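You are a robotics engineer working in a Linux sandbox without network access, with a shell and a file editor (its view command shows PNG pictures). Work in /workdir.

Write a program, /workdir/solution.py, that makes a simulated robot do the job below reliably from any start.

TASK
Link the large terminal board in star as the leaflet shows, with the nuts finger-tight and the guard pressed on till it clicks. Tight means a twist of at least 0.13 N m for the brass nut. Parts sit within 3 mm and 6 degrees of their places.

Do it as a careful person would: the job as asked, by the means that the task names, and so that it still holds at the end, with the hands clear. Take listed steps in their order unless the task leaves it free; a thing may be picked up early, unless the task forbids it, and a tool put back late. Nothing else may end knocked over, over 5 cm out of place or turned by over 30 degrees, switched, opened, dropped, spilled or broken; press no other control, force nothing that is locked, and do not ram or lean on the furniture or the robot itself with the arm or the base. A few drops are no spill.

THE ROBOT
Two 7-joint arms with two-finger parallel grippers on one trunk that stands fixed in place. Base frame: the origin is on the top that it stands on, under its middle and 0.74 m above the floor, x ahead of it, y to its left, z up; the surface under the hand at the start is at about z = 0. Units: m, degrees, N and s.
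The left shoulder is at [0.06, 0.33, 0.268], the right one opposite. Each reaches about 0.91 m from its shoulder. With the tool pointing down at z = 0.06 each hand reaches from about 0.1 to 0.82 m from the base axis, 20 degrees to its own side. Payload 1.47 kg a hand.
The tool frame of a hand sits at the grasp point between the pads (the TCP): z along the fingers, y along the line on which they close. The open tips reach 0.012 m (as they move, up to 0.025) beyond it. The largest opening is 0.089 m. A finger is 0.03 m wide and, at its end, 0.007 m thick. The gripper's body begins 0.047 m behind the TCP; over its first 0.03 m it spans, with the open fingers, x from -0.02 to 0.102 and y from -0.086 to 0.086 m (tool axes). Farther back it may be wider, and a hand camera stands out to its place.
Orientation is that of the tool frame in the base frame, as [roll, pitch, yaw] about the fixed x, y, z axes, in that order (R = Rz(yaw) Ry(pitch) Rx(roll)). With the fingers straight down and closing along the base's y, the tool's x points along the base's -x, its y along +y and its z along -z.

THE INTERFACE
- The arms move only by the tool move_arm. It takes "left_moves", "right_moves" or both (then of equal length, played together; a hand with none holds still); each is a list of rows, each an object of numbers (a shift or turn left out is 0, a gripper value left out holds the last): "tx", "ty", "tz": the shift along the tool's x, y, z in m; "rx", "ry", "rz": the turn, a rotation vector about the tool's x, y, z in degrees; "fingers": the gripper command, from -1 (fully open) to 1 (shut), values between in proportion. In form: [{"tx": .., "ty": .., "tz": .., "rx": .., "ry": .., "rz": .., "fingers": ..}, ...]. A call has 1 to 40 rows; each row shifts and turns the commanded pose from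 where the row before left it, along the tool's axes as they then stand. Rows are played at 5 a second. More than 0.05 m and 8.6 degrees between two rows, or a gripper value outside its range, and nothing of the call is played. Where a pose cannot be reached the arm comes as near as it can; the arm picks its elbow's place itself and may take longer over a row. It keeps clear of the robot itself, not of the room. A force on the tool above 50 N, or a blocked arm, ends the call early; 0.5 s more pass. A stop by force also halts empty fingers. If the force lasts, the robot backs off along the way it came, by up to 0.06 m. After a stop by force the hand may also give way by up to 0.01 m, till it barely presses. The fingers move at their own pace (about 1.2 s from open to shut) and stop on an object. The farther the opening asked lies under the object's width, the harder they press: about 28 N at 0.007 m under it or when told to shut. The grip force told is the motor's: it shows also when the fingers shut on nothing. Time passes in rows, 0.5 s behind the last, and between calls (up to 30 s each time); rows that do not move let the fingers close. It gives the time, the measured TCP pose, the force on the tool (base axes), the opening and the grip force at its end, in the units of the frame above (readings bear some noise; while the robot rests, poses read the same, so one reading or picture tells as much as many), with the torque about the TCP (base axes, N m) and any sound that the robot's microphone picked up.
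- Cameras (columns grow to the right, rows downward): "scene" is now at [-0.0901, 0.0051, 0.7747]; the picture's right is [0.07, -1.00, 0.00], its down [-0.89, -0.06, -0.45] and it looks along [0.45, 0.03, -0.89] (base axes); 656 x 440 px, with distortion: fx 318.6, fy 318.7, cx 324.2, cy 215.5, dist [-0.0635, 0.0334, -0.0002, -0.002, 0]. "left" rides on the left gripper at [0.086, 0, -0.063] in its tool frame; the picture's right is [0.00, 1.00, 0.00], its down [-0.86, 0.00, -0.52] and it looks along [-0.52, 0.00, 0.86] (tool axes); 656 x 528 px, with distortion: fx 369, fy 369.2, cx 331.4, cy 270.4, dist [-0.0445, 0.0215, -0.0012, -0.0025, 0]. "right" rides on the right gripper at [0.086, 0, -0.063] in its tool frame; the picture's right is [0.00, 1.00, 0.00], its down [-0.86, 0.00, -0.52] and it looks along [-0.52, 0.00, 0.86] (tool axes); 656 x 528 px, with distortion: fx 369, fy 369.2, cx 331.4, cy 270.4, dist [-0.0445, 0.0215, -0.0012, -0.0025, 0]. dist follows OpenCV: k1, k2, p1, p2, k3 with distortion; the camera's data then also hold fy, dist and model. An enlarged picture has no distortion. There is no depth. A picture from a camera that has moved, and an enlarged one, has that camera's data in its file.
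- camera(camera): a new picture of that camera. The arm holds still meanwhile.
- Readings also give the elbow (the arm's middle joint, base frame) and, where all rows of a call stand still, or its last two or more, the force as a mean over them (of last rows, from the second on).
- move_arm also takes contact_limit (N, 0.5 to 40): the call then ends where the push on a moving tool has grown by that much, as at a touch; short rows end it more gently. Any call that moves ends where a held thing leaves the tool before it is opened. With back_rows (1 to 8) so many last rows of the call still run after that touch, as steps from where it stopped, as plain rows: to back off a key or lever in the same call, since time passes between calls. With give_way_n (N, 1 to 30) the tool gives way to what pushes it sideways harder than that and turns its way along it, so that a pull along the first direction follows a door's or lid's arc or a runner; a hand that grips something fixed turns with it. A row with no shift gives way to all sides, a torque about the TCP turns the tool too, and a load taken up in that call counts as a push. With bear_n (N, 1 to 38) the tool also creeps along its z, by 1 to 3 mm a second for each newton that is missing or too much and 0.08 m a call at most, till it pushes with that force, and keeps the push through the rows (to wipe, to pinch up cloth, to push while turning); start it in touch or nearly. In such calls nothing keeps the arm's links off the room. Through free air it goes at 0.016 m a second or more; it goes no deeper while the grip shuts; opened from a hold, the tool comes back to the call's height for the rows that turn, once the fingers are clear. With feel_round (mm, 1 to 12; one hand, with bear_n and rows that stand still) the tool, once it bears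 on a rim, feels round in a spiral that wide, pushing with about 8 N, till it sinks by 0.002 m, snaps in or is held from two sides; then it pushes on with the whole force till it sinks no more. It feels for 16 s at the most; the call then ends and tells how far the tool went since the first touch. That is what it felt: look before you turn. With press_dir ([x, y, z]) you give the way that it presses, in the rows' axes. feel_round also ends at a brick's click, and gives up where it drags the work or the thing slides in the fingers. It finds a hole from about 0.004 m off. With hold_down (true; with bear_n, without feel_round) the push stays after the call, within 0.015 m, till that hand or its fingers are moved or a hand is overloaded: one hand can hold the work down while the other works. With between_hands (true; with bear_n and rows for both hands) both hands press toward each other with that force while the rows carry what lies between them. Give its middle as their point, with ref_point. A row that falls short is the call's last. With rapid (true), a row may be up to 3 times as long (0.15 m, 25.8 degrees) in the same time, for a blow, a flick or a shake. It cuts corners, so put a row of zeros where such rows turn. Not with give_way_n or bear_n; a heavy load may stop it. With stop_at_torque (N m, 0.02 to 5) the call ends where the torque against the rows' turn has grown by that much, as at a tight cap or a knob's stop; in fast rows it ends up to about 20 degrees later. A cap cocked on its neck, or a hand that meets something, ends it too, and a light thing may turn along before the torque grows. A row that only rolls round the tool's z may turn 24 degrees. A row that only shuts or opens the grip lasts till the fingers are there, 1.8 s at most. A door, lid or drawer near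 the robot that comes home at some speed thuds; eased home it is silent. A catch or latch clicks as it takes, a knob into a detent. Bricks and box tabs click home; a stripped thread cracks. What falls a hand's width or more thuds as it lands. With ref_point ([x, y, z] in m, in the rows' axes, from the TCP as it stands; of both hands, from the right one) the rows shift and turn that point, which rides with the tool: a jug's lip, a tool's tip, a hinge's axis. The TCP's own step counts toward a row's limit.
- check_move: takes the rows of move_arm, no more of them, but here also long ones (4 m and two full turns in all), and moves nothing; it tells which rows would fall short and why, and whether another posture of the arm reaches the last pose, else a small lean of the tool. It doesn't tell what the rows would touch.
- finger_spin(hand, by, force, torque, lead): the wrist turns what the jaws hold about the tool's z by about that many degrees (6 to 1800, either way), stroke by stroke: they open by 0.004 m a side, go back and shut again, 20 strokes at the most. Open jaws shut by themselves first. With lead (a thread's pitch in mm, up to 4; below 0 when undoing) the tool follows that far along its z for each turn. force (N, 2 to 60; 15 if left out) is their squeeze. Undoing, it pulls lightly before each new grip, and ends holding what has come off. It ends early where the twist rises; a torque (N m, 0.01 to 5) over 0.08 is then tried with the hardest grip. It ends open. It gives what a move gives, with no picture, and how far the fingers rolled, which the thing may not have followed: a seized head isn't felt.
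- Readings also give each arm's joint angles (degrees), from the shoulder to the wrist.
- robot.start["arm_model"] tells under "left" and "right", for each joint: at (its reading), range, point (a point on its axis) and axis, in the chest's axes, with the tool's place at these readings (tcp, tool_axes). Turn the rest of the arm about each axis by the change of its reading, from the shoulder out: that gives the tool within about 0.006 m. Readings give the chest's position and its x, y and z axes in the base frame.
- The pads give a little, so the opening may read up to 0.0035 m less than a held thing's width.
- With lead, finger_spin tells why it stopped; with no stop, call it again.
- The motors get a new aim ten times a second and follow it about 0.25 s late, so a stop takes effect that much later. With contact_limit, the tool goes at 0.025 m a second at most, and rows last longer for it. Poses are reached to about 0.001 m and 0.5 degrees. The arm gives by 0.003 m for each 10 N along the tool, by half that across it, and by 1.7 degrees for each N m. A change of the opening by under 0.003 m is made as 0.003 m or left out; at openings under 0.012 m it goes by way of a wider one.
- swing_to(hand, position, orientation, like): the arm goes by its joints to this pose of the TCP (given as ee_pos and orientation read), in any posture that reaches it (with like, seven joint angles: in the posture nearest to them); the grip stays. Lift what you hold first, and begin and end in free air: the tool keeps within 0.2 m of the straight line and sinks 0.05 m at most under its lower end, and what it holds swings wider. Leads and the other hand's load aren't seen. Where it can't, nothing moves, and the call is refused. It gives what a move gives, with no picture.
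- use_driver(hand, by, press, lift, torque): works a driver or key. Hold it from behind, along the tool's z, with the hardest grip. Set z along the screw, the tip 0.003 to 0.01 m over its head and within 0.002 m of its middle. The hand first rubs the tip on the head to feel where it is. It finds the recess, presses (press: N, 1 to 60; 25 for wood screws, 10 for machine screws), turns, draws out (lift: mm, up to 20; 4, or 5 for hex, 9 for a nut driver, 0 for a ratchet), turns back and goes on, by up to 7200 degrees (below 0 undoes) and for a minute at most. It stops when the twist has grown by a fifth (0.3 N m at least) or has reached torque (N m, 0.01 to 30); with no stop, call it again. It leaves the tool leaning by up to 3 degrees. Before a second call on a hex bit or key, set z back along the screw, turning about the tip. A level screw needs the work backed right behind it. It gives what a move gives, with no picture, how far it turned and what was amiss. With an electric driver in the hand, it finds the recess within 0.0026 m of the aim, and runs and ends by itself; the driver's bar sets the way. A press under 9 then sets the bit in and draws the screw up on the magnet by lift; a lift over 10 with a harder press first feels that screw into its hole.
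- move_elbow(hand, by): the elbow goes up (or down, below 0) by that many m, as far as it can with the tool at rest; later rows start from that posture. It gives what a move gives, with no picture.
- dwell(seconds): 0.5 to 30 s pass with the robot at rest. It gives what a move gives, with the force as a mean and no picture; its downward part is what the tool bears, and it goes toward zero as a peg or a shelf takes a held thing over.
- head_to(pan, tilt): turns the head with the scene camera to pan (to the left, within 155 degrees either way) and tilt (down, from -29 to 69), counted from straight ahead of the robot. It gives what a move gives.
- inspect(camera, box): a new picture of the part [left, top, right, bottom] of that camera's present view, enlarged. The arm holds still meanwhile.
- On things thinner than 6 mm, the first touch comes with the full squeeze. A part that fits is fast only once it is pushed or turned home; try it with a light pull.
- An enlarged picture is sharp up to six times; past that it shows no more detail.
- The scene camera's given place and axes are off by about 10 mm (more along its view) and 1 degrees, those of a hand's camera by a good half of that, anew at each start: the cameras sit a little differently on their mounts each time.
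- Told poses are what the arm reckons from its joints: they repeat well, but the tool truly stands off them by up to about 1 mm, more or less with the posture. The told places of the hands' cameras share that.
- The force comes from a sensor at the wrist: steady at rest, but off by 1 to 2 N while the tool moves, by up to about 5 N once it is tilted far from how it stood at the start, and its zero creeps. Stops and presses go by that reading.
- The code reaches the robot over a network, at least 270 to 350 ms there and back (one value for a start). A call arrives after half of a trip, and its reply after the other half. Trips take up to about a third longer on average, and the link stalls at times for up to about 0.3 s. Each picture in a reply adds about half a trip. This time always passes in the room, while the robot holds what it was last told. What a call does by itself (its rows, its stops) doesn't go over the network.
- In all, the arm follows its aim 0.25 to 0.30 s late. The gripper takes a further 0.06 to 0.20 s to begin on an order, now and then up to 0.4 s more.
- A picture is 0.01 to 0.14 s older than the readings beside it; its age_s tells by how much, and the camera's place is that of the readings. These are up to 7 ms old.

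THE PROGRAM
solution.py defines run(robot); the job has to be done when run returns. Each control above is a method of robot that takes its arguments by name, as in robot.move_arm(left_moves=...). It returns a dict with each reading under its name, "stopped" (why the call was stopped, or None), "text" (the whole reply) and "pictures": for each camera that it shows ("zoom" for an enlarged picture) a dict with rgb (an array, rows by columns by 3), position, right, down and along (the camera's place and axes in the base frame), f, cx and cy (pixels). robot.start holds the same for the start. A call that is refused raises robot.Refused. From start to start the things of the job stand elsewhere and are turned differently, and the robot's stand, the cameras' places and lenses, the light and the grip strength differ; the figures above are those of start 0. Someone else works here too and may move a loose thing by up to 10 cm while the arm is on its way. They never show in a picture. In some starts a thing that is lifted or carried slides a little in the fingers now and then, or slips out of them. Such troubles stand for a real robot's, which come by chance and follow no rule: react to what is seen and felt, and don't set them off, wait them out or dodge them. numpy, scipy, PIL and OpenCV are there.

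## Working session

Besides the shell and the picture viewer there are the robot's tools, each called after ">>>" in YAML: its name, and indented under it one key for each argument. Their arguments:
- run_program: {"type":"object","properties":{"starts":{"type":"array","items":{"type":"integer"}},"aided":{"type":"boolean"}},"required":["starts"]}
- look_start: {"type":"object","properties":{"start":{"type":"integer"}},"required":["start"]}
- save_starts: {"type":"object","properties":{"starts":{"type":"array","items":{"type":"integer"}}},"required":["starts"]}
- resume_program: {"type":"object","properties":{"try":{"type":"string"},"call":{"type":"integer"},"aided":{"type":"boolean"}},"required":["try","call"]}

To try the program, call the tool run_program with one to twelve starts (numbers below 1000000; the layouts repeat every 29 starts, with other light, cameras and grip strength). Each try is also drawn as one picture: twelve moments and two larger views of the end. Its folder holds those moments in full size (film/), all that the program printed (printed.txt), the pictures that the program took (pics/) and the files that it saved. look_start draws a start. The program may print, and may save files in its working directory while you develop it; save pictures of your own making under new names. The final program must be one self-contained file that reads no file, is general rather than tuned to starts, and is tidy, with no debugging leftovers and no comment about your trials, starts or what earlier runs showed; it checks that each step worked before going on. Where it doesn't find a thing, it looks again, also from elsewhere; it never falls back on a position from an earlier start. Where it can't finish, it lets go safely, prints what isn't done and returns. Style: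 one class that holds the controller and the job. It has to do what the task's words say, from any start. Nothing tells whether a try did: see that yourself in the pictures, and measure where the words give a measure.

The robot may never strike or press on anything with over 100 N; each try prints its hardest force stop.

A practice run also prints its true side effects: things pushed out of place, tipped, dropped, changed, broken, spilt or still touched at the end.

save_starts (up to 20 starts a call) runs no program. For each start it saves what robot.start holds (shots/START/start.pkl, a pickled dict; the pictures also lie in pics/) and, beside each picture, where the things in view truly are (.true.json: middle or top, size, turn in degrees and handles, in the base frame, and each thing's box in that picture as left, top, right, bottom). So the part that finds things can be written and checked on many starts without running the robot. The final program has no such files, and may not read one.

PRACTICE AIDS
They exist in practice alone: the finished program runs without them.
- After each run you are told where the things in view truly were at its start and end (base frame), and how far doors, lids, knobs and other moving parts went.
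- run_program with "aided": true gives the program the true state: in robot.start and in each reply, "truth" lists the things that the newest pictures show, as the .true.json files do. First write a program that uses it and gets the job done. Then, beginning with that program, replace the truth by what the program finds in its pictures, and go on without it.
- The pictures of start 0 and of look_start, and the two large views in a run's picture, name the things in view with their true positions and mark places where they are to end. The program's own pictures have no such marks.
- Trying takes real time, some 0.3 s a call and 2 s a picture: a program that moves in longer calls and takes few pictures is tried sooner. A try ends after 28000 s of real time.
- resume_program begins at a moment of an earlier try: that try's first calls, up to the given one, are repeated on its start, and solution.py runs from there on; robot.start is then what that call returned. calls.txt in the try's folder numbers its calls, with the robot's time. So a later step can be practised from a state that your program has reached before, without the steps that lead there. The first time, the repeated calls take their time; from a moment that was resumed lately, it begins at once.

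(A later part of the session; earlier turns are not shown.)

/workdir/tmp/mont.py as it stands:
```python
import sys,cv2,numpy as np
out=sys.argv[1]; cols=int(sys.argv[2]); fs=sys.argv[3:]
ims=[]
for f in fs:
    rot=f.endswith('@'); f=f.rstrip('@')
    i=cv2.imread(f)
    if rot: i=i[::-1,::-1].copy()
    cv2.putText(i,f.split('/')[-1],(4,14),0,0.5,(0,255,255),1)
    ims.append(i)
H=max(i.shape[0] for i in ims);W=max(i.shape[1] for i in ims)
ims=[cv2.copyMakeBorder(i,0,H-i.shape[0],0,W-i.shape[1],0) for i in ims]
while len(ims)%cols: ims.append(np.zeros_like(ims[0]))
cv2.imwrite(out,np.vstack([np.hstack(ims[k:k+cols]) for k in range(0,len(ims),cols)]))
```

```bash
cd /workdir; D=$(ls -d runs/* | tail -1); sed -e 's/ (1 is at the shoulder)//g; s/hand would fall short//; s/another posture of the arm reaches the last pose/ALT/' $D/printed.txt | cut -c1-210 | head -c 29000; python3 tmp/mont.py tmp/a.png 2 $(ls $D/pics/*.png | tail -n 4)
```

```text
go {} t 3.1 p [360.3 400.1 300.3] err [0.3 0.1 0.3] [-0.3 -0.2  0.2] F [0.0, -0.1, -0.1] [0.02, 0.02, 0.0] w 0.0888 0.0 q7 -92.7 []
go {} t 6.8 p [359.9 400.  300.3] err [-0.1  0.   0.3] [0.1 0.  0.2] F [0.1, -0.1, 0.0] [0.02, 0.01, -0.01] w 0.0888 0.1 q7 -12.1 []
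[-11.2, -33.8, -1.5, 135.5, -0.9, 78.2, -12.1] [-0.058, 0.3078, 0.5412]
go {} t 10.0 p [ 360.1 -399.6  299.8] err [ 0.1  0.4 -0.2] [ 0.2 -0.2  0.3] F [-0.1, 0.0, 0.0] [0.0, -0.02, 0.01] w 0.0888 0.0 q7 -70.6 []
go {} t 13.7 p [ 360.2 -399.9  299.7] err [ 0.2  0.1 -0.3] [-0.2  0.1 -0.1] F [-0.1, -0.1, -0.1] [0.01, -0.02, 0.01] w 0.0888 0.0 q7 5.3 []
[24.8, -39.2, -27.8, 134.8, -17.5, 81.6, 5.3] [-0.0651, -0.4148, 0.5239]
0 phase barrier 0.295 -0.202 0
      left r=0.58 yaw 0 q7~-114: every row is in reach
      left r=0.58 yaw 180 q7~66: every row is in reach
      right r=0.27 yaw -180 q7~-29: every row is in reach
      right r=0.27 yaw 0 q7~151: every row is in reach
0 phase barrier 0.295 -0.258 0
      left r=0.63 yaw 0 q7~-112: every row is in reach
      left r=0.63 yaw 180 q7~68: every row is in reach
      right r=0.25 yaw -180 q7~-17: every row is in reach
      right r=0.25 yaw 0 q7~163: every row is in reach
0 brass nut 0.169 0.073 -92.0
      left r=0.28 yaw 28 q7~-85: every row is in reach
      left r=0.28 yaw 148 q7~35: every row is in reach
      left r=0.28 yaw 268 q7~155: every row is in reach
      right r=0.42 yaw -212 q7~-107: every row is in reach
      right r=0.42 yaw -92 q7~13: every row is in reach
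      right r=0.42 yaw 28 q7~133: every row is in reach
0 brass nut 0.293 0.428 112.0
      left r=0.25 yaw 112 q7~-91: every row is in reach
      left r=0.25 yaw 232 q7~29: every row is in reach
      left r=0.25 yaw 352 q7~149: every row is in reach
      right r=0.79 yaw -248 q7~-141: right : row 1, 2, 3, 4 (row 1: the arm is stretched; short by 0.106 m and 0.0 degrees; no clear posture reaches the last pose from here)
      right r=0.79 yaw -128 q7~-21: right : row 1, 2, 3, 4 (row 1: the arm is stretched; short by 0.106 m and 0.0 degrees; no clear posture reaches the last pose from here)
      right r=0.79 yaw -8 q7~99: right : row 1, 2, 3, 4 (row 1: the arm is stretched; short by 0.106 m and 0.0 degrees; no clear posture reaches the last pose from here)
1 brass nut 0.154 0.057 142.0
      left r=0.29 yaw 22 q7~-87: every row is in reach
      left r=0.29 yaw 142 q7~33: every row is in reach
      left r=0.29 yaw 262 q7~153: every row is in reach
      right r=0.40 yaw -218 q7~-114: every row is in reach
      right r=0.40 yaw -98 q7~6: every row is in reach
      right r=0.40 yaw 22 q7~126: every row is in reach
1 finger guard 0.219 -0.117 -82.0
      left r=0.47 yaw 98 q7~-12: every row is in reach
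      left r=0.47 yaw 278 q7~168: every row is in reach
      right r=0.27 yaw -262 q7~-135: every row is in reach
      right r=0.27 yaw -82 q7~45: every row is in reach
2 phase barrier 0.195 -0.302 0
      left r=0.65 yaw 0 q7~-102: left : row 2, 3, 4 (row 2: the arm would meet the other arm; short by 0.0 m and 138.0 degrees; no clear posture reaches the last pose from here; it does with the tool turned by 
      left r=0.65 yaw 180 q7~78: every row is in reach
      right r=0.14 yaw -180 q7~-12: right : row 4 (row 4: joint 2, 4 at its end; short by 0.042 m and 0.0 degrees; ALT)
      right r=0.14 yaw 0 q7~168: right : row 3, 4 (row 3: the arm would meet the robot's body; short by 0.032 m and 0.0 degrees; no clear posture reaches the last pose from here; it does with the tool turned by
2 phase barrier 0.195 -0.358 0
      left r=0.70 yaw 0 q7~-101: left : row 2, 3, 4 (row 2: the arm would meet the other arm; short by 0.002 m and 113.0 degrees; no clear posture reaches the last pose from here)
      left r=0.70 yaw 180 q7~79: every row is in reach
      right r=0.14 yaw -360 q7~-168: right : row 3, 4 (row 3: the arm would meet the robot's body; short by 0.036 m and 0.0 degrees; no clear posture reaches the last pose from here; it does with the tool turne
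      right r=0.14 yaw -180 q7~12: right : row 4 (row 4: joint 2, 4 at its end; short by 0.042 m and 0.0 degrees; ALT)
2 brass nut 0.062 -0.057 81.0
      left r=0.39 yaw -39 q7~-129: left : row 3, 4 (row 3: the arm would meet the robot's body; short by 0.014 m and 0.0 degrees; no clear posture reaches the last pose from here; it does with the tool turned b
      left r=0.39 yaw 81 q7~-9: left : row 4 (row 4: the arm would meet the robot's body; short by 0.036 m and 0.0 degrees; no clear posture reaches the last pose from here)
      left r=0.39 yaw 201 q7~111: left : row 4 (row 4: the arm would meet the robot's body; short by 0.077 m and 0.0 degrees; no clear posture reaches the last pose from here)
      right r=0.27 yaw -159 q7~-69: right : row 4 (row 4: the arm would meet the robot's body; short by 0.077 m and 0.0 degrees; no clear posture reaches the last pose from here)
      right r=0.27 yaw -39 q7~51: right : row 3, 4 (row 3: the arm would meet the robot's body; short by 0.014 m and 0.0 degrees; no clear posture reaches the last pose from here; it does with the tool turned b
2 brass nut 0.174 0.051 59.0
      left r=0.30 yaw 59 q7~-53: every row is in reach
      left r=0.30 yaw 179 q7~67: every row is in reach
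      right r=0.40 yaw -181 q7~-74: every row is in reach
      right r=0.40 yaw -61 q7~46: every row is in reach
      right r=0.40 yaw 59 q7~166: every row is in reach
3 phase barrier 0.245 -0.302 0
      left r=0.66 yaw 0 q7~-106: every row is in reach
      left r=0.66 yaw 180 q7~74: every row is in reach
      right r=0.19 yaw -180 q7~-9: every row is in reach
3 phase barrier 0.245 -0.358 0
      left r=0.71 yaw 0 q7~-105: left : row 1, 2 (row 1: the arm is stretched; short by 0.013 m and 0.0 degrees; ALT)
      left r=0.71 yaw 180 q7~75: left : row 1, 2 (row 1: the arm is stretched; short by 0.013 m and 0.0 degrees; ALT)
      right r=0.19 yaw -180 q7~9: every row is in reach
3 brass nut 0.265 0.196 107.0
      left r=0.24 yaw -13 q7~-160: every row is in reach
      left r=0.24 yaw 107 q7~-40: every row is in reach
      left r=0.24 yaw 227 q7~80: every row is in reach
      right r=0.56 yaw -253 q7~-142: every row is in reach
      right r=0.56 yaw -133 q7~-22: every row is in reach
      right r=0.56 yaw -13 q7~98: every row is in reach
3 brass nut 0.214 0.162 124.0
      left r=0.23 yaw 4 q7~-129: every row is in reach
      left r=0.23 yaw 124 q7~-9: every row is in reach
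      left r=0.23 yaw 244 q7~111: every row is in reach
      right r=0.52 yaw -236 q7~-129: every row is in reach
      right r=0.52 yaw -116 q7~-9: every row is in reach
      right r=0.52 yaw 4 q7~111: every row is in reach
3 finger guard 0.225 -0.445 -13.0
      left r=0.79 yaw -13 q7~-115: left : row 1, 2, 3, 4 (row 1: the arm is stretched; short by 0.105 m and 0.0 degrees; no clear posture reaches the last pose from here)
      left r=0.79 yaw 167 q7~65: left : row 1, 2, 3, 4 (row 1: the arm is stretched; short by 0.105 m and 0.0 degrees; no clear posture reaches the last pose from here)
      right r=0.20 yaw -373 q7~-158: every row is in reach
      right r=0.20 yaw -193 q7~22: every row is in reach
4 phase barrier 0.295 -0.302 0
      left r=0.67 yaw 0 q7~-110: every row is in reach
      left r=0.67 yaw 180 q7~70: every row is in reach
      right r=0.24 yaw -180 q7~-7: every row is in reach
4 phase barrier 0.295 -0.358 0
      left r=0.73 yaw 0 q7~-109: left : row 1, 2, 3, 4 (row 1: the arm is stretched; short by 0.032 m and 0.0 degrees; no clear posture reaches the last pose from here; it does with the tool turned by [-15.0, 0
      left r=0.73 yaw 180 q7~71: left : row 1, 2, 3, 4 (row 1: the arm is stretched; short by 0.032 m and 0.0 degrees; no clear posture reaches the last pose from here; it does with the tool turned by [-11.0, -
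      right r=0.24 yaw -180 q7~7: every row is in reach
5 brass nut 0.228 0.2 95.0
      left r=0.21 yaw -25 q7~-167: every row is in reach
      left r=0.21 yaw 95 q7~-47: every row is in reach
      left r=0.21 yaw 215 q7~73: every row is in reach
      right r=0.56 yaw -265 q7~-157: every row is in reach
      right r=0.56 yaw -145 q7~-37: every row is in reach
      right r=0.56 yaw -25 q7~83: right : row 3, 4 (row 3: the arm would meet the other arm; short by 0.048 m and 0.0 degrees; ALT)
5 brass nut 0.278 0.306 -11.0
      left r=0.22 yaw 109 q7~-65: every row is in reach
      left r=0.22 yaw 229 q7~55: every row is in reach
      right r=0.67 yaw -251 q7~-142: every row is in reach
      right r=0.67 yaw -131 q7~-22: every row is in reach
      right r=0.67 yaw -11 q7~98: every row is in reach
5 brass nut 0.185 0.109 152.0
      left r=0.25 yaw 32 q7~-87: every row is in reach
      left r=0.25 yaw 152 q7~33: every row is in reach
      left r=0.25 yaw 272 q7~153: every row is in reach
      right r=0.46 yaw -208 q7~-102: every row is in reach
      right r=0.46 yaw -88 q7~18: every row is in reach
      right r=0.46 yaw 32 q7~138: every row is in reach
5 finger guard 0.133 -0.112 174.0
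      left r=0.45 yaw -6 q7~-105: every row is in reach
      left r=0.45 yaw 174 q7~75: every row is in reach
      right r=0.23 yaw -186 q7~-77: every row is in reach
      right r=0.23 yaw -6 q7~103: every row is in reach
6 brass nut 0.188 0.05 -31.0
      left r=0.31 yaw -31 q7~-146: every row is in reach
      left r=0.31 yaw 89 q7~-26: every row is in reach
      left r=0.31 yaw 209 q7~94: every row is in reach
      right r=0.40 yaw -271 q7~-162: every row is in reach
      right r=0.40 yaw -151 q7~-42: every row is in reach
      right r=0.40 yaw -31 q7~78: every row is in reach
6 brass nut 0.082 0.058 110.0
      left r=0.27 yaw -10 q7~-105: every row is in reach
      left r=0.27 yaw 110 q7~15: left : row 4 (row 4: the arm would meet the robot's body; short by 0.035 m and 0.0 degrees; no clear posture reaches the last pose from here)
      left r=0.27 yaw 230 q7~135: every row is in reach
      right r=0.39 yaw -250 q7~-157: right : row 4 (row 4: the arm would meet the robot's body; short by 0.036 m and 0.0 degrees; no clear posture reaches the last pose from here)
      right r=0.39 yaw -130 q7~-37: every row is in reach
      right r=0.39 yaw -10 q7~83: every row is in reach
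7 phase barrier 0.295 -0.252 0
      left r=0.63 yaw 0 q7~-112: every row is in reach
      left r=0.63 yaw 180 q7~68: every row is in reach
      right r=0.25 yaw -180 q7~-18: every row is in reach
      right r=0.25 yaw 0 q7~162: every row is in reach
7 phase barrier 0.295 -0.308 0
      left r=0.68 yaw 0 q7~-110: every row is in reach
      left r=0.68 yaw 180 q7~70: every row is in reach
      right r=0.24 yaw -180 q7~-5: every row is in reach
7 finger guard 0.322 -0.386 153.0
      left r=0.76 yaw -27 q7~-137: left : row 1, 2, 3, 4 (row 1: the arm is stretched; short by 0.072 m and 0.0 degrees; no clear posture reaches the last pose from here; it does with the tool turned by [-29.0,
      left r=0.76 yaw 153 q7~43: left : row 1, 2, 3, 4 (row 1: the arm is stretched; short by 0.072 m and 0.0 degrees; no clear posture reaches the last pose from here; it does with the tool turned by [-29.0, -
      right r=0.27 yaw -207 q7~-15: every row is in reach
      right r=0.27 yaw -27 q7~165: every row is in reach
8 finger guard 0.176 -0.279 -175.0
      left r=0.62 yaw 5 q7~-96: left : row 2, 3, 4 (row 2: the arm would meet the other arm; short by 0.0 m and 151.0 degrees; no clear posture reaches the last pose from here; it does with the tool turned by [
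      left r=0.62 yaw 185 q7~84: left : row 4 (row 4: the arm would meet the other arm; short by 0.084 m and 0.0 degrees; no clear posture reaches the last pose from here; it does with the tool turned by [-15.0
      right r=0.13 yaw -175 q7~-19: right : row 3, 4 (row 3: the arm would meet the robot's body; short by 0.003 m and 0.0 degrees; no clear posture reaches the last pose from here; it does with the tool turned
      right r=0.13 yaw 5 q7~161: right : row 3, 4 (row 3: the arm would meet the robot's body; short by 0.034 m and 0.0 degrees; no clear posture reaches the last pose from here; it does with the tool turned by
9 star link 0.19 0.21 0.0
      left r=0.18 yaw 0 q7~-137: every row is in reach
      left r=0.18 yaw 180 q7~43: every row is in reach
      right r=0.56 yaw -180 q7~-76: every row is in reach
      right r=0.56 yaw 0 q7~104: right : row 2, 3, 4 (row 2: the arm would meet the other arm; short by 0.0 m and 142.0 degrees; ALT)
9 phase barrier 0.145 -0.202 0
      left r=0.54 yaw 0 q7~-99: left : row 2, 3, 4 (row 2: the arm would meet the other arm; short by 0.0 m and 157.0 degrees; ALT)
      left r=0.54 yaw 180 q7~81: every row is in reach
      right r=0.15 yaw -180 q7~-56: right : row 4 (row 4: joint 2, 4 at its end; short by 0.019 m and 0.0 degrees; ALT)
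      right r=0.15 yaw 0 q7~124: right : row 4 (row 4: joint 2, 4 at its end; short by 0.019 m and 0.0 degrees; ALT)
9 phase barrier 0.145 -0.258 0
      left r=0.59 yaw 0 q7~-98: left : row 1, 2, 3, 4 (row 1: the arm would meet the other arm; short by 0.017 m and 0.0 degrees; no clear posture reaches the last pose from here)
      left r=0.59 yaw 180 q7~82: left : row 1, 2, 3, 4 (row 1: the arm would meet the other arm; short by 0.017 m and 0.0 degrees; no clear posture reaches the last pose from here)
      right r=0.11 yaw -180 q7~-40: right : row 3, 4 (row 3: the arm would meet the robot's body; short by 0.003 m and 0.0 degrees; no clear posture reaches the last pose from here)
      right r=0.11 yaw 0 q7~140: right : row 3, 4 (row 3: the arm would meet the robot's body; short by 0.018 m and 0.0 degrees; no clear posture reaches the last pose from here)
9 brass nut 0.294 0.277 -85.0
      left r=0.24 yaw 35 q7~-132: every row is in reach
      left r=0.24 yaw 155 q7~-12: every row is in reach
      left r=0.24 yaw 275 q7~108: every row is in reach
      right r=0.65 yaw -205 q7~-94: every row is in reach
      right r=0.65 yaw -85 q7~26: every row is in reach
      right r=0.65 yaw 35 q7~146: every row is in reach
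9 brass nut 0.204 0.318 70.0
      left r=0.14 yaw 70 q7~-105: left : row 4 (row 4: the arm would meet the robot's body; short by 0.113 m and 0.0 degrees; no clear posture reaches the last pose from here; it does with the tool turned by [5
      left r=0.14 yaw 190 q7~15: left : row 4 (row 4: joint 2, 4 at its end; short by 0.063 m and 0.0 degrees; ALT)
      left r=0.14 yaw 310 q7~135: left : row 4 (row 4: joint 4, 7 at its end; short by 0.08 m and 0.0 degrees; ALT)
      right r=0.66 yaw -170 q7~-67: every row is in reach
      right r=0.66 yaw -50 q7~53: right : row 2, 3, 4 (row 2: the arm would meet the other arm; short by 0.0 m and 71.0 degrees; ALT)
9 finger guard 0.039 -0.151 -152.0
      left r=0.48 yaw 28 q7~-60: left : row 3, 4 (row 3: the arm would meet the other arm; short by 0.113 m and 0.0 degrees; ALT)
      left r=0.48 yaw 208 q7~120: every row is in reach
      right r=0.18 yaw -152 q7~-69: every row is in reach
      right r=0.18 yaw 28 q7~111: every row is in reach
10 star link 0.29 0.21 0.0
      left r=0.26 yaw 0 q7~-152: every row is in reach
      left r=0.26 yaw 180 q7~28: every row is in reach
      right r=0.59 yaw -180 q7~-67: every row is in reach
      right r=0.59 yaw 0 q7~113: every row is in reach
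10 phase barrier 0.245 -0.202 0
      left r=0.56 yaw 0 q7~-109: every row is in reach
      left r=0.56 yaw 180 q7~71: every row is in reach
      right r=0.22 yaw -180 q7~-35: every row is in reach
      right r=0.22 yaw 0 q7~145: every row is in reach
10 phase barrier 0.245 -0.258 0
      left r=0.62 yaw 0 q7~-107: every row is in reach
      left r=0.62 yaw 180 q7~73: every row is in reach
      right r=0.20 yaw -180 q7~-21: every row is in reach
      right r=0.20 yaw 0 q7~159: every row is in reach
10 brass nut 0.203 0.234 72.0
      left r=0.17 yaw 72 q7~-74: left : row 4 (row 4: the arm would meet the robot's body; short by 0.007 m and 0.0 degrees; ALT)
      left r=0.17 yaw 192 q7~46: left : row 4 (row 4: the arm would meet the robot's body; short by 0.007 m and 0.0 degrees; ALT)
      left r=0.17 yaw 312 q7~166: left : row 4 (row 4: the arm would meet the robot's body; short by 0.11 m and 0.0 degrees; no clear posture reaches the last pose from here; it does with the tool turned by [1.
      right r=0.58 yaw -168 q7~-64: every row is in reach
      right r=0.58 yaw -48 q7~56: right : row 2, 3, 4 (row 2: the arm would meet the other arm; short by 0.0 m and 83.0 degrees; no clear posture reaches the last pose from here; it does with the tool turned by
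10 finger guard 0.131 -0.021 -146.0
      left r=0.36 yaw 34 q7~-67: every row is in reach
      left r=0.36 yaw 214 q7~113: every row is in reach
      right r=0.32 yaw -146 q7~-43: every row is in reach
      right r=0.32 yaw 34 q7~137: every row is in reach
11 phase barrier 0.245 -0.252 0
      left r=0.61 yaw 0 q7~-108: every row is in reach
      left r=0.61 yaw 180 q7~72: every row is in reach
      right r=0.20 yaw -180 q7~-23: every row is in reach
      right r=0.20 yaw 0 q7~157: every row is in reach
11 phase barrier 0.245 -0.308 0
      left r=0.66 yaw 0 q7~-106: every row is in reach
      left r=0.66 yaw 180 q7~74: every row is in reach
      right r=0.19 yaw -180 q7~-7: every row is in reach
11 brass nut 0.139 -0.015 -87.0
      left r=0.35 yaw 33 q7~-70: every row is in reach
      left r=0.35 yaw 153 q7~50: every row is in reach
      right r=0.32 yaw -207 q7~-103: every row is in reach
      right r=0.32 yaw -87 q7~17: every row is in reach
      right r=0.32 yaw 33 q7~137: every row is in reach
11 brass nut 0.14 0.108 -10.0
      left r=0.24 yaw -10 q7~-120: every row is in reach
      left r=0.24 yaw 110 q7~0: every row is in reach
      left r=0.24 yaw 230 q7~120: every row is in reach
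      right r=0.45 yaw -250 q7~-150: every row is in reach
      right r=0.45 yaw -130 q7~-30: every row is in reach
      right r=0.45 yaw -10 q7~90: every row is in reach
12 brass nut 0.17 -0.119 -112.0
      left r=0.46 yaw 8 q7~-96: every row is in reach
      left r=0.46 yaw 128 q7~24: every row is in reach
      left r=0.46 yaw 248 q7~144: every row is in reach
      right r=0.24 yaw -232 q7~-114: every row is in reach
      right r=0.24 yaw -112 q7~6: every row is in reach
      right r=0.24 yaw 8 q7~126: every row is in reach
13 star link 0.19 0.26 0.0
      left r=0.15 yaw 0 q7~-152: left : row 3, 4 (row 3: the arm would meet the robot's body; short by 0.006 m and 0.0 degrees; ALT)
      left r=0.15 yaw 180 q7~28: left : row 4 (row 4: joint 2, 4 at its end; short by 0.05 m and 0.0 degrees; ALT)
      right r=0.60 yaw -180 q7~-78: every row is in reach
      right r=0.60 yaw 0 q7~102: right : row 2, 3, 4 (row 2: the arm would meet the other arm; short by 0.0 m and 136.0 degrees; ALT)
13 phase barrier 0.145 -0.152 0
      left r=0.49 yaw 0 q7~-100: every row is in reach
      left r=0.49 yaw 180 q7~80: every row is in reach
      right r=0.20 yaw -180 q7~-64: every row is in reach
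      right r=0.20 yaw 0 q7~116: every row is in reach
13 phase barrier 0.145 -0.208 0
      left r=0.54 yaw 0 q7~-99: left : row 2, 3, 4 (row 2: the arm would meet the other arm; short by 0.0 m and 157.0 degrees; ALT)
      left r=0.54 yaw 180 q7~81: every row is in reach
      right r=0.15 yaw -180 q7~-55: right : row 4 (row 4: joint 2, 4 at its end; short by 0.027 m and 0.0 degrees; ALT)
      right r=0.15 yaw 0 q7~125: right : row 4 (row 4: joint 2, 4 at its end; short by 0.027 m and 0.0 degrees; ALT)
13 brass nut 0.24 0.184 65.0
      left r=0.23 yaw 65 q7~-76: every row is in reach
      left r=0.23 yaw 185 q7~44: every row is in reach
      left r=0.23 yaw 305 q7~164: every row is in reach
      right r=0.54 yaw -175 q7~-66: every row is in reach
      right r=0.54 yaw -55 q7~54: every row is in reach
13 brass nut 0.149 0.184 62.0
      left r=0.17 yaw 62 q7~-59: left : row 4 (row 4: joint 4 at its end; short by 0.011 m and 0.0 degrees; ALT)
      left r=0.17 yaw 182 q7~61: left : row 4 (row 4: joint 4 at its end; short by 0.011 m and 0.0 degrees; ALT)
      right r=0.52 yaw -178 q7~-78: right : row 1, 2, 3, 4 (row 1: the arm would meet the other arm; short by 0.005 m and 0.0 degrees; ALT)
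      right r=0.52 yaw -58 q7~42: right : row 1, 2, 3, 4 (row 1: the arm would meet the other arm; short by 0.005 m and 0.0 degrees; no clear posture reaches the last pose from here; it does with the tool turne
      right r=0.52 yaw 62 q7~162: right : row 1, 2, 3, 4 (row 1: the arm would meet the other arm; short by 0.005 m and 0.0 degrees; ALT)
14 phase barrier 0.295 -0.208 0
      left r=0.59 yaw 0 q7~-114: every row is in reach
      left r=0.59 yaw 180 q7~66: every row is in reach
      right r=0.26 yaw -180 q7~-27: every row is in reach
      right r=0.26 yaw 0 q7~153: every row is in reach
16 phase barrier 0.295 -0.352 0
      left r=0.72 yaw 0 q7~-109: left : row 1, 2, 3, 4 (row 1: the arm is stretched; short by 0.024 m and 0.0 degrees; ALT)
      left r=0.72 yaw 180 q7~71: left : row 1, 2, 3, 4 (row 1: the arm is stretched; short by 0.024 m and 0.0 degrees; ALT)
      right r=0.24 yaw -180 q7~5: every row is in reach
16 phase barrier 0.295 -0.408 0
      left r=0.77 yaw 0 q7~-108: left : row 1, 2, 3, 4 (row 1: the arm is stretched; short by 0.085 m and 0.0 degrees; no clear posture reaches the last pose from here; it does with the tool turned by [-30.0, 0
      left r=0.77 yaw 180 q7~72: left : row 1, 2, 3, 4 (row 1: the arm is stretched; short by 0.085 m and 0.0 degrees; no clear posture reaches the last pose from here; it does with the tool turned by [-21.0, -
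      right r=0.25 yaw -360 q7~-162: every row is in reach
      right r=0.25 yaw -180 q7~18: every row is in reach
17 brass nut 0.183 0.055 -43.0
      left r=0.30 yaw -43 q7~-157: every row is in reach
      left r=0.30 yaw 77 q7~-37: every row is in reach
      left r=0.30 yaw 197 q7~83: every row is in reach
      right r=0.40 yaw -163 q7~-55: every row is in reach
      right r=0.40 yaw -43 q7~65: every row is in reach
17 brass nut 0.252 0.249 -70.0
      left r=0.21 yaw 50 q7~-107: every row is in reach
      left r=0.21 yaw 170 q7~13: every row is in reach
      left r=0.21 yaw 290 q7~133: every row is in reach
      right r=0.61 yaw -190 q7~-82: every row is in reach
      right r=0.61 yaw -70 q7~38: every row is in reach
      right r=0.61 yaw 50 q7~158: every row is in reach
19 finger guard 0.104 -0.053 64.0
      left r=0.39 yaw 64 q7~-33: every row is in reach
      left r=0.39 yaw 244 q7~147: every row is in reach
      right r=0.28 yaw -116 q7~-17: every row is in reach
      right r=0.28 yaw 64 q7~163: every row is in reach
20 star link 0.24 0.16 0.0
      left r=0.25 yaw 0 q7~-137: every row is in reach
      left r=0.25 yaw 180 q7~43: every row is in reach
      right r=0.52 yaw -180 q7~-70: every row is in reach
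      right r=0.52 yaw 0 q7~110: every row is in reach
20 phase barrier 0.195 -0.252 0
      left r=0.60 yaw 0 q7~-103: left : row 2, 3, 4 (row 2: the arm would meet the other arm; short by 0.0 m and 62.0 degrees; ALT)
      left r=0.60 yaw 180 q7~77: every row is in reach
      right r=0.16 yaw -180 q7~-30: right : row 4 (row 4: joint 2, 4 at its end; short by 0.012 m and 0.0 degrees; ALT)
      right r=0.16 yaw 0 q7~150: right : row 4 (row 4: joint 2, 4 at its end; short by 0.012 m and 0.0 degrees; ALT)
20 phase barrier 0.195 -0.308 0
      left r=0.65 yaw 0 q7~-102: left : row 2, 3, 4 (row 2: the arm would meet the other arm; short by 0.0 m and 136.0 degrees; no clear posture reaches the last pose from here; it does with the tool turned by 
      left r=0.65 yaw 180 q7~78: every row is in reach
      right r=0.14 yaw -180 q7~-9: right : row 4 (row 4: joint 2, 4 at its end; short by 0.043 m and 0.0 degrees; ALT)
20 brass nut 0.281 0.212 165.0
      left r=0.25 yaw 45 q7~-107: every row is in reach
      left r=0.25 yaw 165 q7~13: every row is in reach
      left r=0.25 yaw 285 q7~133: every row is in reach
      right r=0.59 yaw -195 q7~-83: every row is in reach
      right r=0.59 yaw -75 q7~37: every row is in reach
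      right r=0.59 yaw 45 q7~157: every row is in reach
20 brass nut 0.209 0.114 -42.0
      left r=0.26 yaw -42 q7~-167: every row is in reach
      left r=0.26 yaw 78 q7~-47: every row is in reach
      left r=0.26 yaw 198 q7~73: every row is in reach
      right r=0.47 yaw -162 q7~-53: every row is in reach
      right r=0.47 yaw -42 q7~67: every row is in reach
21 brass nut 0.128 0.01 -172.0
      left r=0.33 yaw -52 q7~-154: every row is in reach
      left r=0.33 yaw 68 q7~-34: every row is in reach
      left r=0.33 yaw 188 q7~86: every row is in reach
      right r=0.35 yaw -172 q7~-71: every row is in reach
      right r=0.35 yaw -52 q7~49: every row is in reach
      right r=0.35 yaw 68 q7~169: every row is in reach
22 brass nut 0.174 -0.07 4.0
      left r=0.42 yaw 4 q7~-102: every row is in reach
      left r=0.42 yaw 124 q7~18: every row is in reach
      left r=0.42 yaw 244 q7~138: every row is in reach
      right r=0.28 yaw -236 q7~-122: every row is in reach
      right r=0.28 yaw -116 q7~-2: every row is in reach
      right r=0.28 yaw 4 q7~118: every row is in reach
23 brass nut 0.297 0.291 101.0
      left r=0.24 yaw 101 q7~-70: every row is in reach
      left r=0.24 yaw 221 q7~50: every row is in reach
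      right r=0.66 yaw -259 q7~-148: every row is in reach
      right r=0.66 yaw -139 q7~-28: every row is in reach
      right r=0.66 yaw -19 q7~92: every row is in reach
23 finger guard 0.145 -0.175 -60.0
      left r=0.51 yaw -60 q7~-160: left : row 2, 3, 4 (row 2: the arm would meet the other arm; short by 0.0 m and 133.0 degrees; ALT)
      left r=0.51 yaw 120 q7~20: every row is in reach
      right r=0.18 yaw -240 q7~-121: right : row 4 (row 4: the arm would meet the robot's body; short by 0.013 m and 0.0 degrees; ALT)
      right r=0.18 yaw -60 q7~59: every row is in reach
24 brass nut 0.251 0.268 -178.0
      left r=0.20 yaw 62 q7~-100: every row is in reach
      left r=0.20 yaw 182 q7~20: every row is in reach
      left r=0.20 yaw 302 q7~140: every row is in reach
      right r=0.63 yaw -178 q7~-70: every row is in reach
      right r=0.63 yaw -58 q7~50: every row is in reach
      right r=0.63 yaw 62 q7~170: every row is in reach
24 brass nut 0.154 0.117 -17.0
      left r=0.23 yaw -17 q7~-131: every row is in reach
      left r=0.23 yaw 103 q7~-11: every row is in reach
      left r=0.23 yaw 223 q7~109: every row is in reach
      right r=0.46 yaw -257 q7~-155: every row is in reach
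      right r=0.46 yaw -137 q7~-35: every row is in reach
      right r=0.46 yaw -17 q7~85: every row is in reach
24 finger guard 0.081 -0.115 140.0
      left r=0.45 yaw -40 q7~-133: every row is in reach
      left r=0.45 yaw 140 q7~47: every row is in reach
      right r=0.22 yaw -220 q7~-124: every row is in reach
      right r=0.22 yaw -40 q7~56: every row is in reach
25 brass nut 0.208 0.212 115.0
      left r=0.19 yaw -5 q7~-146: every row is in reach
      left r=0.19 yaw 115 q7~-26: every row is in reach
      left r=0.19 yaw 235 q7~94: every row is in reach
      right r=0.56 yaw -245 q7~-140: every row is in reach
      right r=0.56 yaw -125 q7~-20: every row is in reach
      right r=0.56 yaw -5 q7~100: right : row 2, 3, 4 (row 2: the arm would meet the other arm; short by 0.0 m and 114.0 degrees; ALT)
25 brass nut 0.145 0.263 -146.0
      left r=0.11 yaw -26 q7~-168: left : row 3, 4 (row 3: the arm would meet the robot's body; short by 0.068 m and 0.0 degrees; no clear posture reaches the last pose from here)
      left r=0.11 yaw 94 q7~-48: left : row 3, 4 (row 3: the arm would meet the robot's body; short by 0.011 m and 0.0 degrees; no clear posture reaches the last pose from here)
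      left r=0.11 yaw 214 q7~72: left : row 3, 4 (row 3: the arm would meet the robot's body; short by 0.036 m and 0.0 degrees; no clear posture reaches the last pose from here)
      right r=0.60 yaw -266 q7~-168: right : row 1, 2, 3, 4 (row 1: the arm would meet the other arm; short by 0.07 m and 0.0 degrees; no clear posture reaches the last pose from here)
      right r=0.60 yaw -146 q7~-48: right : row 1, 2, 3, 4 (row 1: the arm would meet the other arm; short by 0.07 m and 0.0 degrees; no clear posture reaches the last pose from here)
      right r=0.60 yaw -26 q7~72: right : row 1, 2, 3, 4 (row 1: the arm would meet the other arm; short by 0.07 m and 0.0 degrees; no clear posture reaches the last pose from here)
25 finger guard 0.144 -0.09 -17.0
      left r=0.43 yaw -17 q7~-118: every row is in reach
      left r=0.43 yaw 163 q7~62: every row is in reach
      right r=0.25 yaw -197 q7~-88: every row is in reach
      right r=0.25 yaw -17 q7~92: every row is in reach
26 brass nut 0.194 0.213 -70.0
      left r=0.18 yaw 50 q7~-89: every row is in reach
      left r=0.18 yaw 170 q7~31: every row is in reach
      left r=0.18 yaw 290 q7~151: left : row 4 (row 4: joint 4, 7 at its end; short by 0
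```

```bash
cd /workdir; ls; ls tmp runs; cat tmp/geo.py; cat tmp/base.py; tail -40 runs/009_start1/printed.txt
```

```text
pics
runs
shots
solution.py
start0
tmp
runs:
002_start1
004_start1
005_start1
006_start1
007_start1
008_start1
009_start1

tmp:
a.png
b.png
base.py
c.png
c1.npy
d.png
geo.py
lab.py
lay.py
mont.py
ov.py
ov.txt
ov0.png
ov1.png
ov2.png
ov3.png
tri.py
import json,cv2,numpy as np
from scipy.spatial.transform import Rotation as Rot
from scipy.optimize import least_squares
np.set_printoptions(precision=2,suppress=True,linewidth=200)
def load(path):
    d=json.load(open(path+'.json')); d['rgb']=cv2.imread(path+'.png')[:,:,::-1].copy(); return d
def cam(p,c=np.zeros(6)):
    R=Rot.from_matrix(np.array([p['right'],p['down'],p['along']]).T).as_matrix()
    return R@Rot.from_rotvec(c[3:]).as_matrix(), np.array(p['position'])+R@c[:3]
def proj(p,P,c=np.zeros(6)):
    R,o=cam(p,c); q=(np.atleast_2d(P)-o)@R; x=q[:,0]/q[:,2];y=q[:,1]/q[:,2]
    if 'dist' in p:
        k1,k2,p1,p2,k3=p['dist'];r=x*x+y*y;g=1+r*(k1+r*(k2+r*k3))
        x,y=x*g+2*p1*x*y+p2*(r+2*x*x),y*g+p1*(r+2*y*y)+2*p2*x*y
    return np.c_[p['f']*x+p['cx'],p.get('fy',p['f'])*y+p['cy']]
def ortho(p,c,cx,cy,z,hx,hy,res,yaw=0):
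    "picture of plane z: up = +x, left = +y"
    xs=np.arange(hx,-hx-res/2,-res); ys=np.arange(hy,-hy-res/2,-res)
    X,Y=np.meshgrid(xs,ys,indexing='ij')
    cs,sn=np.cos(yaw),np.sin(yaw)
    P=np.c_[(cx+cs*X-sn*Y).ravel(),(cy+sn*X+cs*Y).ravel(),np.full(X.size,z)]
    uv=proj(p,P,c).reshape(*X.shape,2).astype(np.float32)
    return cv2.remap(p['rgb'],uv[...,0],uv[...,1],cv2.INTER_CUBIC)
import numpy as np, pickle
from scipy.spatial.transform import Rotation as Rot
np.set_printoptions(precision=2,suppress=True,linewidth=200)
def R_of(o): return Rot.from_euler('xyz',o,degrees=True).as_matrix()
def down(yaw=0,pitch=0):
    return Rot.from_euler('z',yaw,degrees=True).as_matrix()@Rot.from_euler('y',pitch,degrees=True).as_matrix()@np.diag([-1.,1,-1])
class C:
    def __init__(s,r):
        s.r=r; s.last=r.start; s.cmd={h:s.pose(h) for h in('left','right')}
    def pose(s,h): return np.array(s.last[h+'_ee_pos']),R_of(s.last[h+'_orientation'])
    def err(s,h,tag):
        p,R=s.pose(h); pc,Rc=s.cmd[h]; L=s.last
        extra=[l for l in L['text'].split('\n') if not l.startswith(('time','left_','right_','chest','head','left joints','right joints'))]
        print(tag,'t',L['time'],'p',p*1000,'err',(p-pc)*1000,np.degrees(Rot.from_matrix(R@Rc.T).as_rotvec()).round(1),'F',L[h+'_wrist_force'],L[h+'_ft_torque'],'w',L[h+'_grip_width'],L[h+'_gripper_force'],'q7',L[h+'_joint angles'][6],extra)
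    def sync(s,h): s.cmd[h]=s.pose(h)
    def go(s,h,p=None,R=None,w=None,step=0.03,still=0,**k):
        p0,R0=s.cmd[h]; p=p0 if p is None else np.array(p); R=R0 if R is None else R
        rv=Rot.from_matrix(R0.T@R).as_rotvec()
        n=int(max(1,np.ceil(np.linalg.norm(p-p0)/step),np.ceil(np.degrees(np.linalg.norm(rv))/8)))
        rows=[];Rc=R0
        for i in range(n):
            t=Rc.T@(p-p0)/n; r=np.degrees(rv)/n
            rows.append(dict(tx=t[0],ty=t[1],tz=t[2],rx=r[0],ry=r[1],rz=r[2]))
            Rc=Rc@Rot.from_rotvec(rv/n).as_matrix()
        if w is not None: rows[0]['fingers']=float(np.clip(1-2*w/0.0888,-1,1))
        rows+=[{} for _ in range(still)]
        s.last=s.r.move_arm(**{h+'_moves':rows},**k); s.cmd[h]=(p,R)
        s.err(h,'go '+str(k))
    def grip(s,h,w):
        s.last=s.r.move_arm(**{h+'_moves':[dict(fingers=float(np.clip(1-2*w/0.0888,-1,1)))]}); s.err(h,'grip %.4f'%w)
    def do(s,h,name,**k):
        s.last=getattr(s.r,name)(**k); s.err(h,name+str(k))
    def free(s,h,p,R=None,tol=0.0008,**k):
        s.go(h,p,R,still=1,**k)
        for i in range(2):
            q,_=s.pose(h)
            if np.linalg.norm(q-p)<tol: break
            s.cmd[h]=(q,s.cmd[h][1]); s.go(h,p,still=1)
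    def truth(s,cam,name):
        r=s.r.camera(camera=cam)
        print('TRUTH',[(t['name'],t['centre'],t['yaw'],t['tilt']) for t in (r['truth']['things'] if isinstance(r['truth'],dict) else r['truth']) if t['name'] in name])
      right r=0.62 yaw 16 q7~122: right hand would fall short: row 2, 3, 4 (row 2: the arm would meet the other arm; short by 0.0 m and 42.0 degrees; another posture of the arm reaches the last pose)
28 finger guard 0.297 -0.279 -154.0
      left r=0.65 yaw 26 q7~-85: every row is in reach
      left r=0.65 yaw 206 q7~95: every row is in reach
      right r=0.24 yaw -334 q7~-166: every row is in reach
      right r=0.24 yaw -154 q7~14: every row is in reach
go {} t 120.2 p [399.8 159.5 160.4] err [-0.2 -0.5  0.4] [-0.2 -0.2 -0.2] F [0.0, 0.0, 0.0] [-0.01, 0.0, 0.02] w 0.0276 0.0 q7 -65.2 []
go {} t 123.5 p [400.  -99.6 299.6] err [ 0.   0.4 -0.4] [-0.3  0.2 -0.2] F [0.3, 0.1, 0.1] [-0.02, 0.01, -0.01] w 0.0888 0.0 q7 -50.5 []
go {} t 126.7 p [ 399.9 -100.6  299.6] err [-0.1 -0.6 -0.4] [ 0.1  0.1 -0.1] F [0.3, 0.0, -0.1] [-0.01, 0.04, 0.01] w 0.0888 0.1 q7 37.4 []
go {} t 130.0 p [ 400.  -100.   299.5] err [ 0.   0.  -0.5] [-0.1  0.1  0.1] F [0.3, 0.1, -0.2] [-0.02, 0.03, 0.0] w 0.0888 0.0 q7 125.1 []
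go {} t 132.4 p [399.4 -20.2 170.3] err [-0.6 -0.2  0.3] [-0.3  0.1 -0. ] F [0.5, -0.1, -0.5] [-0.01, 0.08, 0.05] w 0.0888 0.0 q7 66.8 []
grip 0.0500 t 134.4 p [399.8 159.7 160.3] err [-0.2 -0.3  0.3] [-0.2 -0.2 -0.1] F [0.0, -0.1, -0.2] [0.0, -0.01, 0.02] w 0.0496 0.1 q7 -65.2 []
go {} t 138.6 p [400.1 159.9 159.9] err [ 0.1 -0.1 -0.1] [-0.1  0.2 -0.1] F [0.0, 0.0, 0.1] [0.0, -0.01, 0.0] w 0.0276 0.0 q7 22.7 []
go {} t 142.9 p [ 399.6 -200.   300.1] err [-0.4  0.   0.1] [-0.1  0.2 -0.1] F [0.3, 0.1, -0.3] [-0.02, 0.03, 0.0] w 0.0888 0.1 q7 30.0 []
go {} t 146.2 p [400.2 159.8 160.6] err [ 0.2 -0.2  0.6] [-0.   0.1  0.1] F [0.1, -0.1, -0.1] [0.01, 0.0, 0.01] w 0.0276 0.0 q7 110.7 []
go {} t 149.4 p [400.1 159.5 160.1] err [ 0.1 -0.5  0.1] [ 0.2  0.1 -0.1] F [0.1, -0.1, 0.0] [0.01, 0.0, 0.0] w 0.0276 0.0 q7 175.3 []
go {} t 150.9 p [400.1 159.2 160.6] err [ 0.1 -0.8  0.6] [  0.1  -0.2 -23.7] F [0.0, -0.2, -0.2] [0.01, -0.02, 0.0] w 0.0276 0.1 q7 175.5 ["left hand out of reach, approached as far as the arm can: row 3 (row 3: the arm would meet the robot's body; short by 0.0 m and 4.0 degrees)"]
time: 150.9
left_ee_pos: [0.4001, 0.1592, 0.1606]
left_orientation: [-180.0, 0.2, -163.7]
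left_wrist_force: [0.0, -0.2, -0.2]
left_ft_torque: [0.01, -0.02, 0.0]
left_grip_width: 0.0276
left_gripper_force: 0.1
left_joint angles: [-62.4, -67.3, 71.8, 135.8, 61.5, 85.4, 175.5]
left_elbow: [-0.0181, 0.073, 0.3959]
left hand out of reach, approached as far as the arm can: row 3 (row 3: the arm would meet the robot's body; short by 0.0 m and 4.0 degrees)
right_ee_pos: [0.3997, -0.1999, 0.3]
right_orientation: [179.8, 0.2, -0.1]
right_wrist_force: [0.4, 0.1, -0.3]
right_ft_torque: [-0.02, 0.05, 0.0]
right_grip_width: 0.0888
right_gripper_force: 0.0
right_joint angles: [48.5, -24.4, -22.8, 126.7, -9.5, 76.5, 30.0]
right_elbow: [0.0241, -0.401, 0.5549]
left joints allow a turn about the tool's z of: [360.0, 0.0]
chest position: [-0.0, 0.0, 0.268]
chest axes: [[1.0, 0.0, 0.0], [0.0, 1.0, 0.0], [0.0, 0.0, 1.0]]
head pan, tilt: [0.0, 61.9]
go {} t 154.8 p [400.  159.9 160. ] err [ 0.  -0.1  0. ] [ -0.1  -0.  -23.8] F [0.0, -0.2, 0.1] [0.03, -0.01, 0.0] w 0.0276 0.0 q7 84.3 []
```

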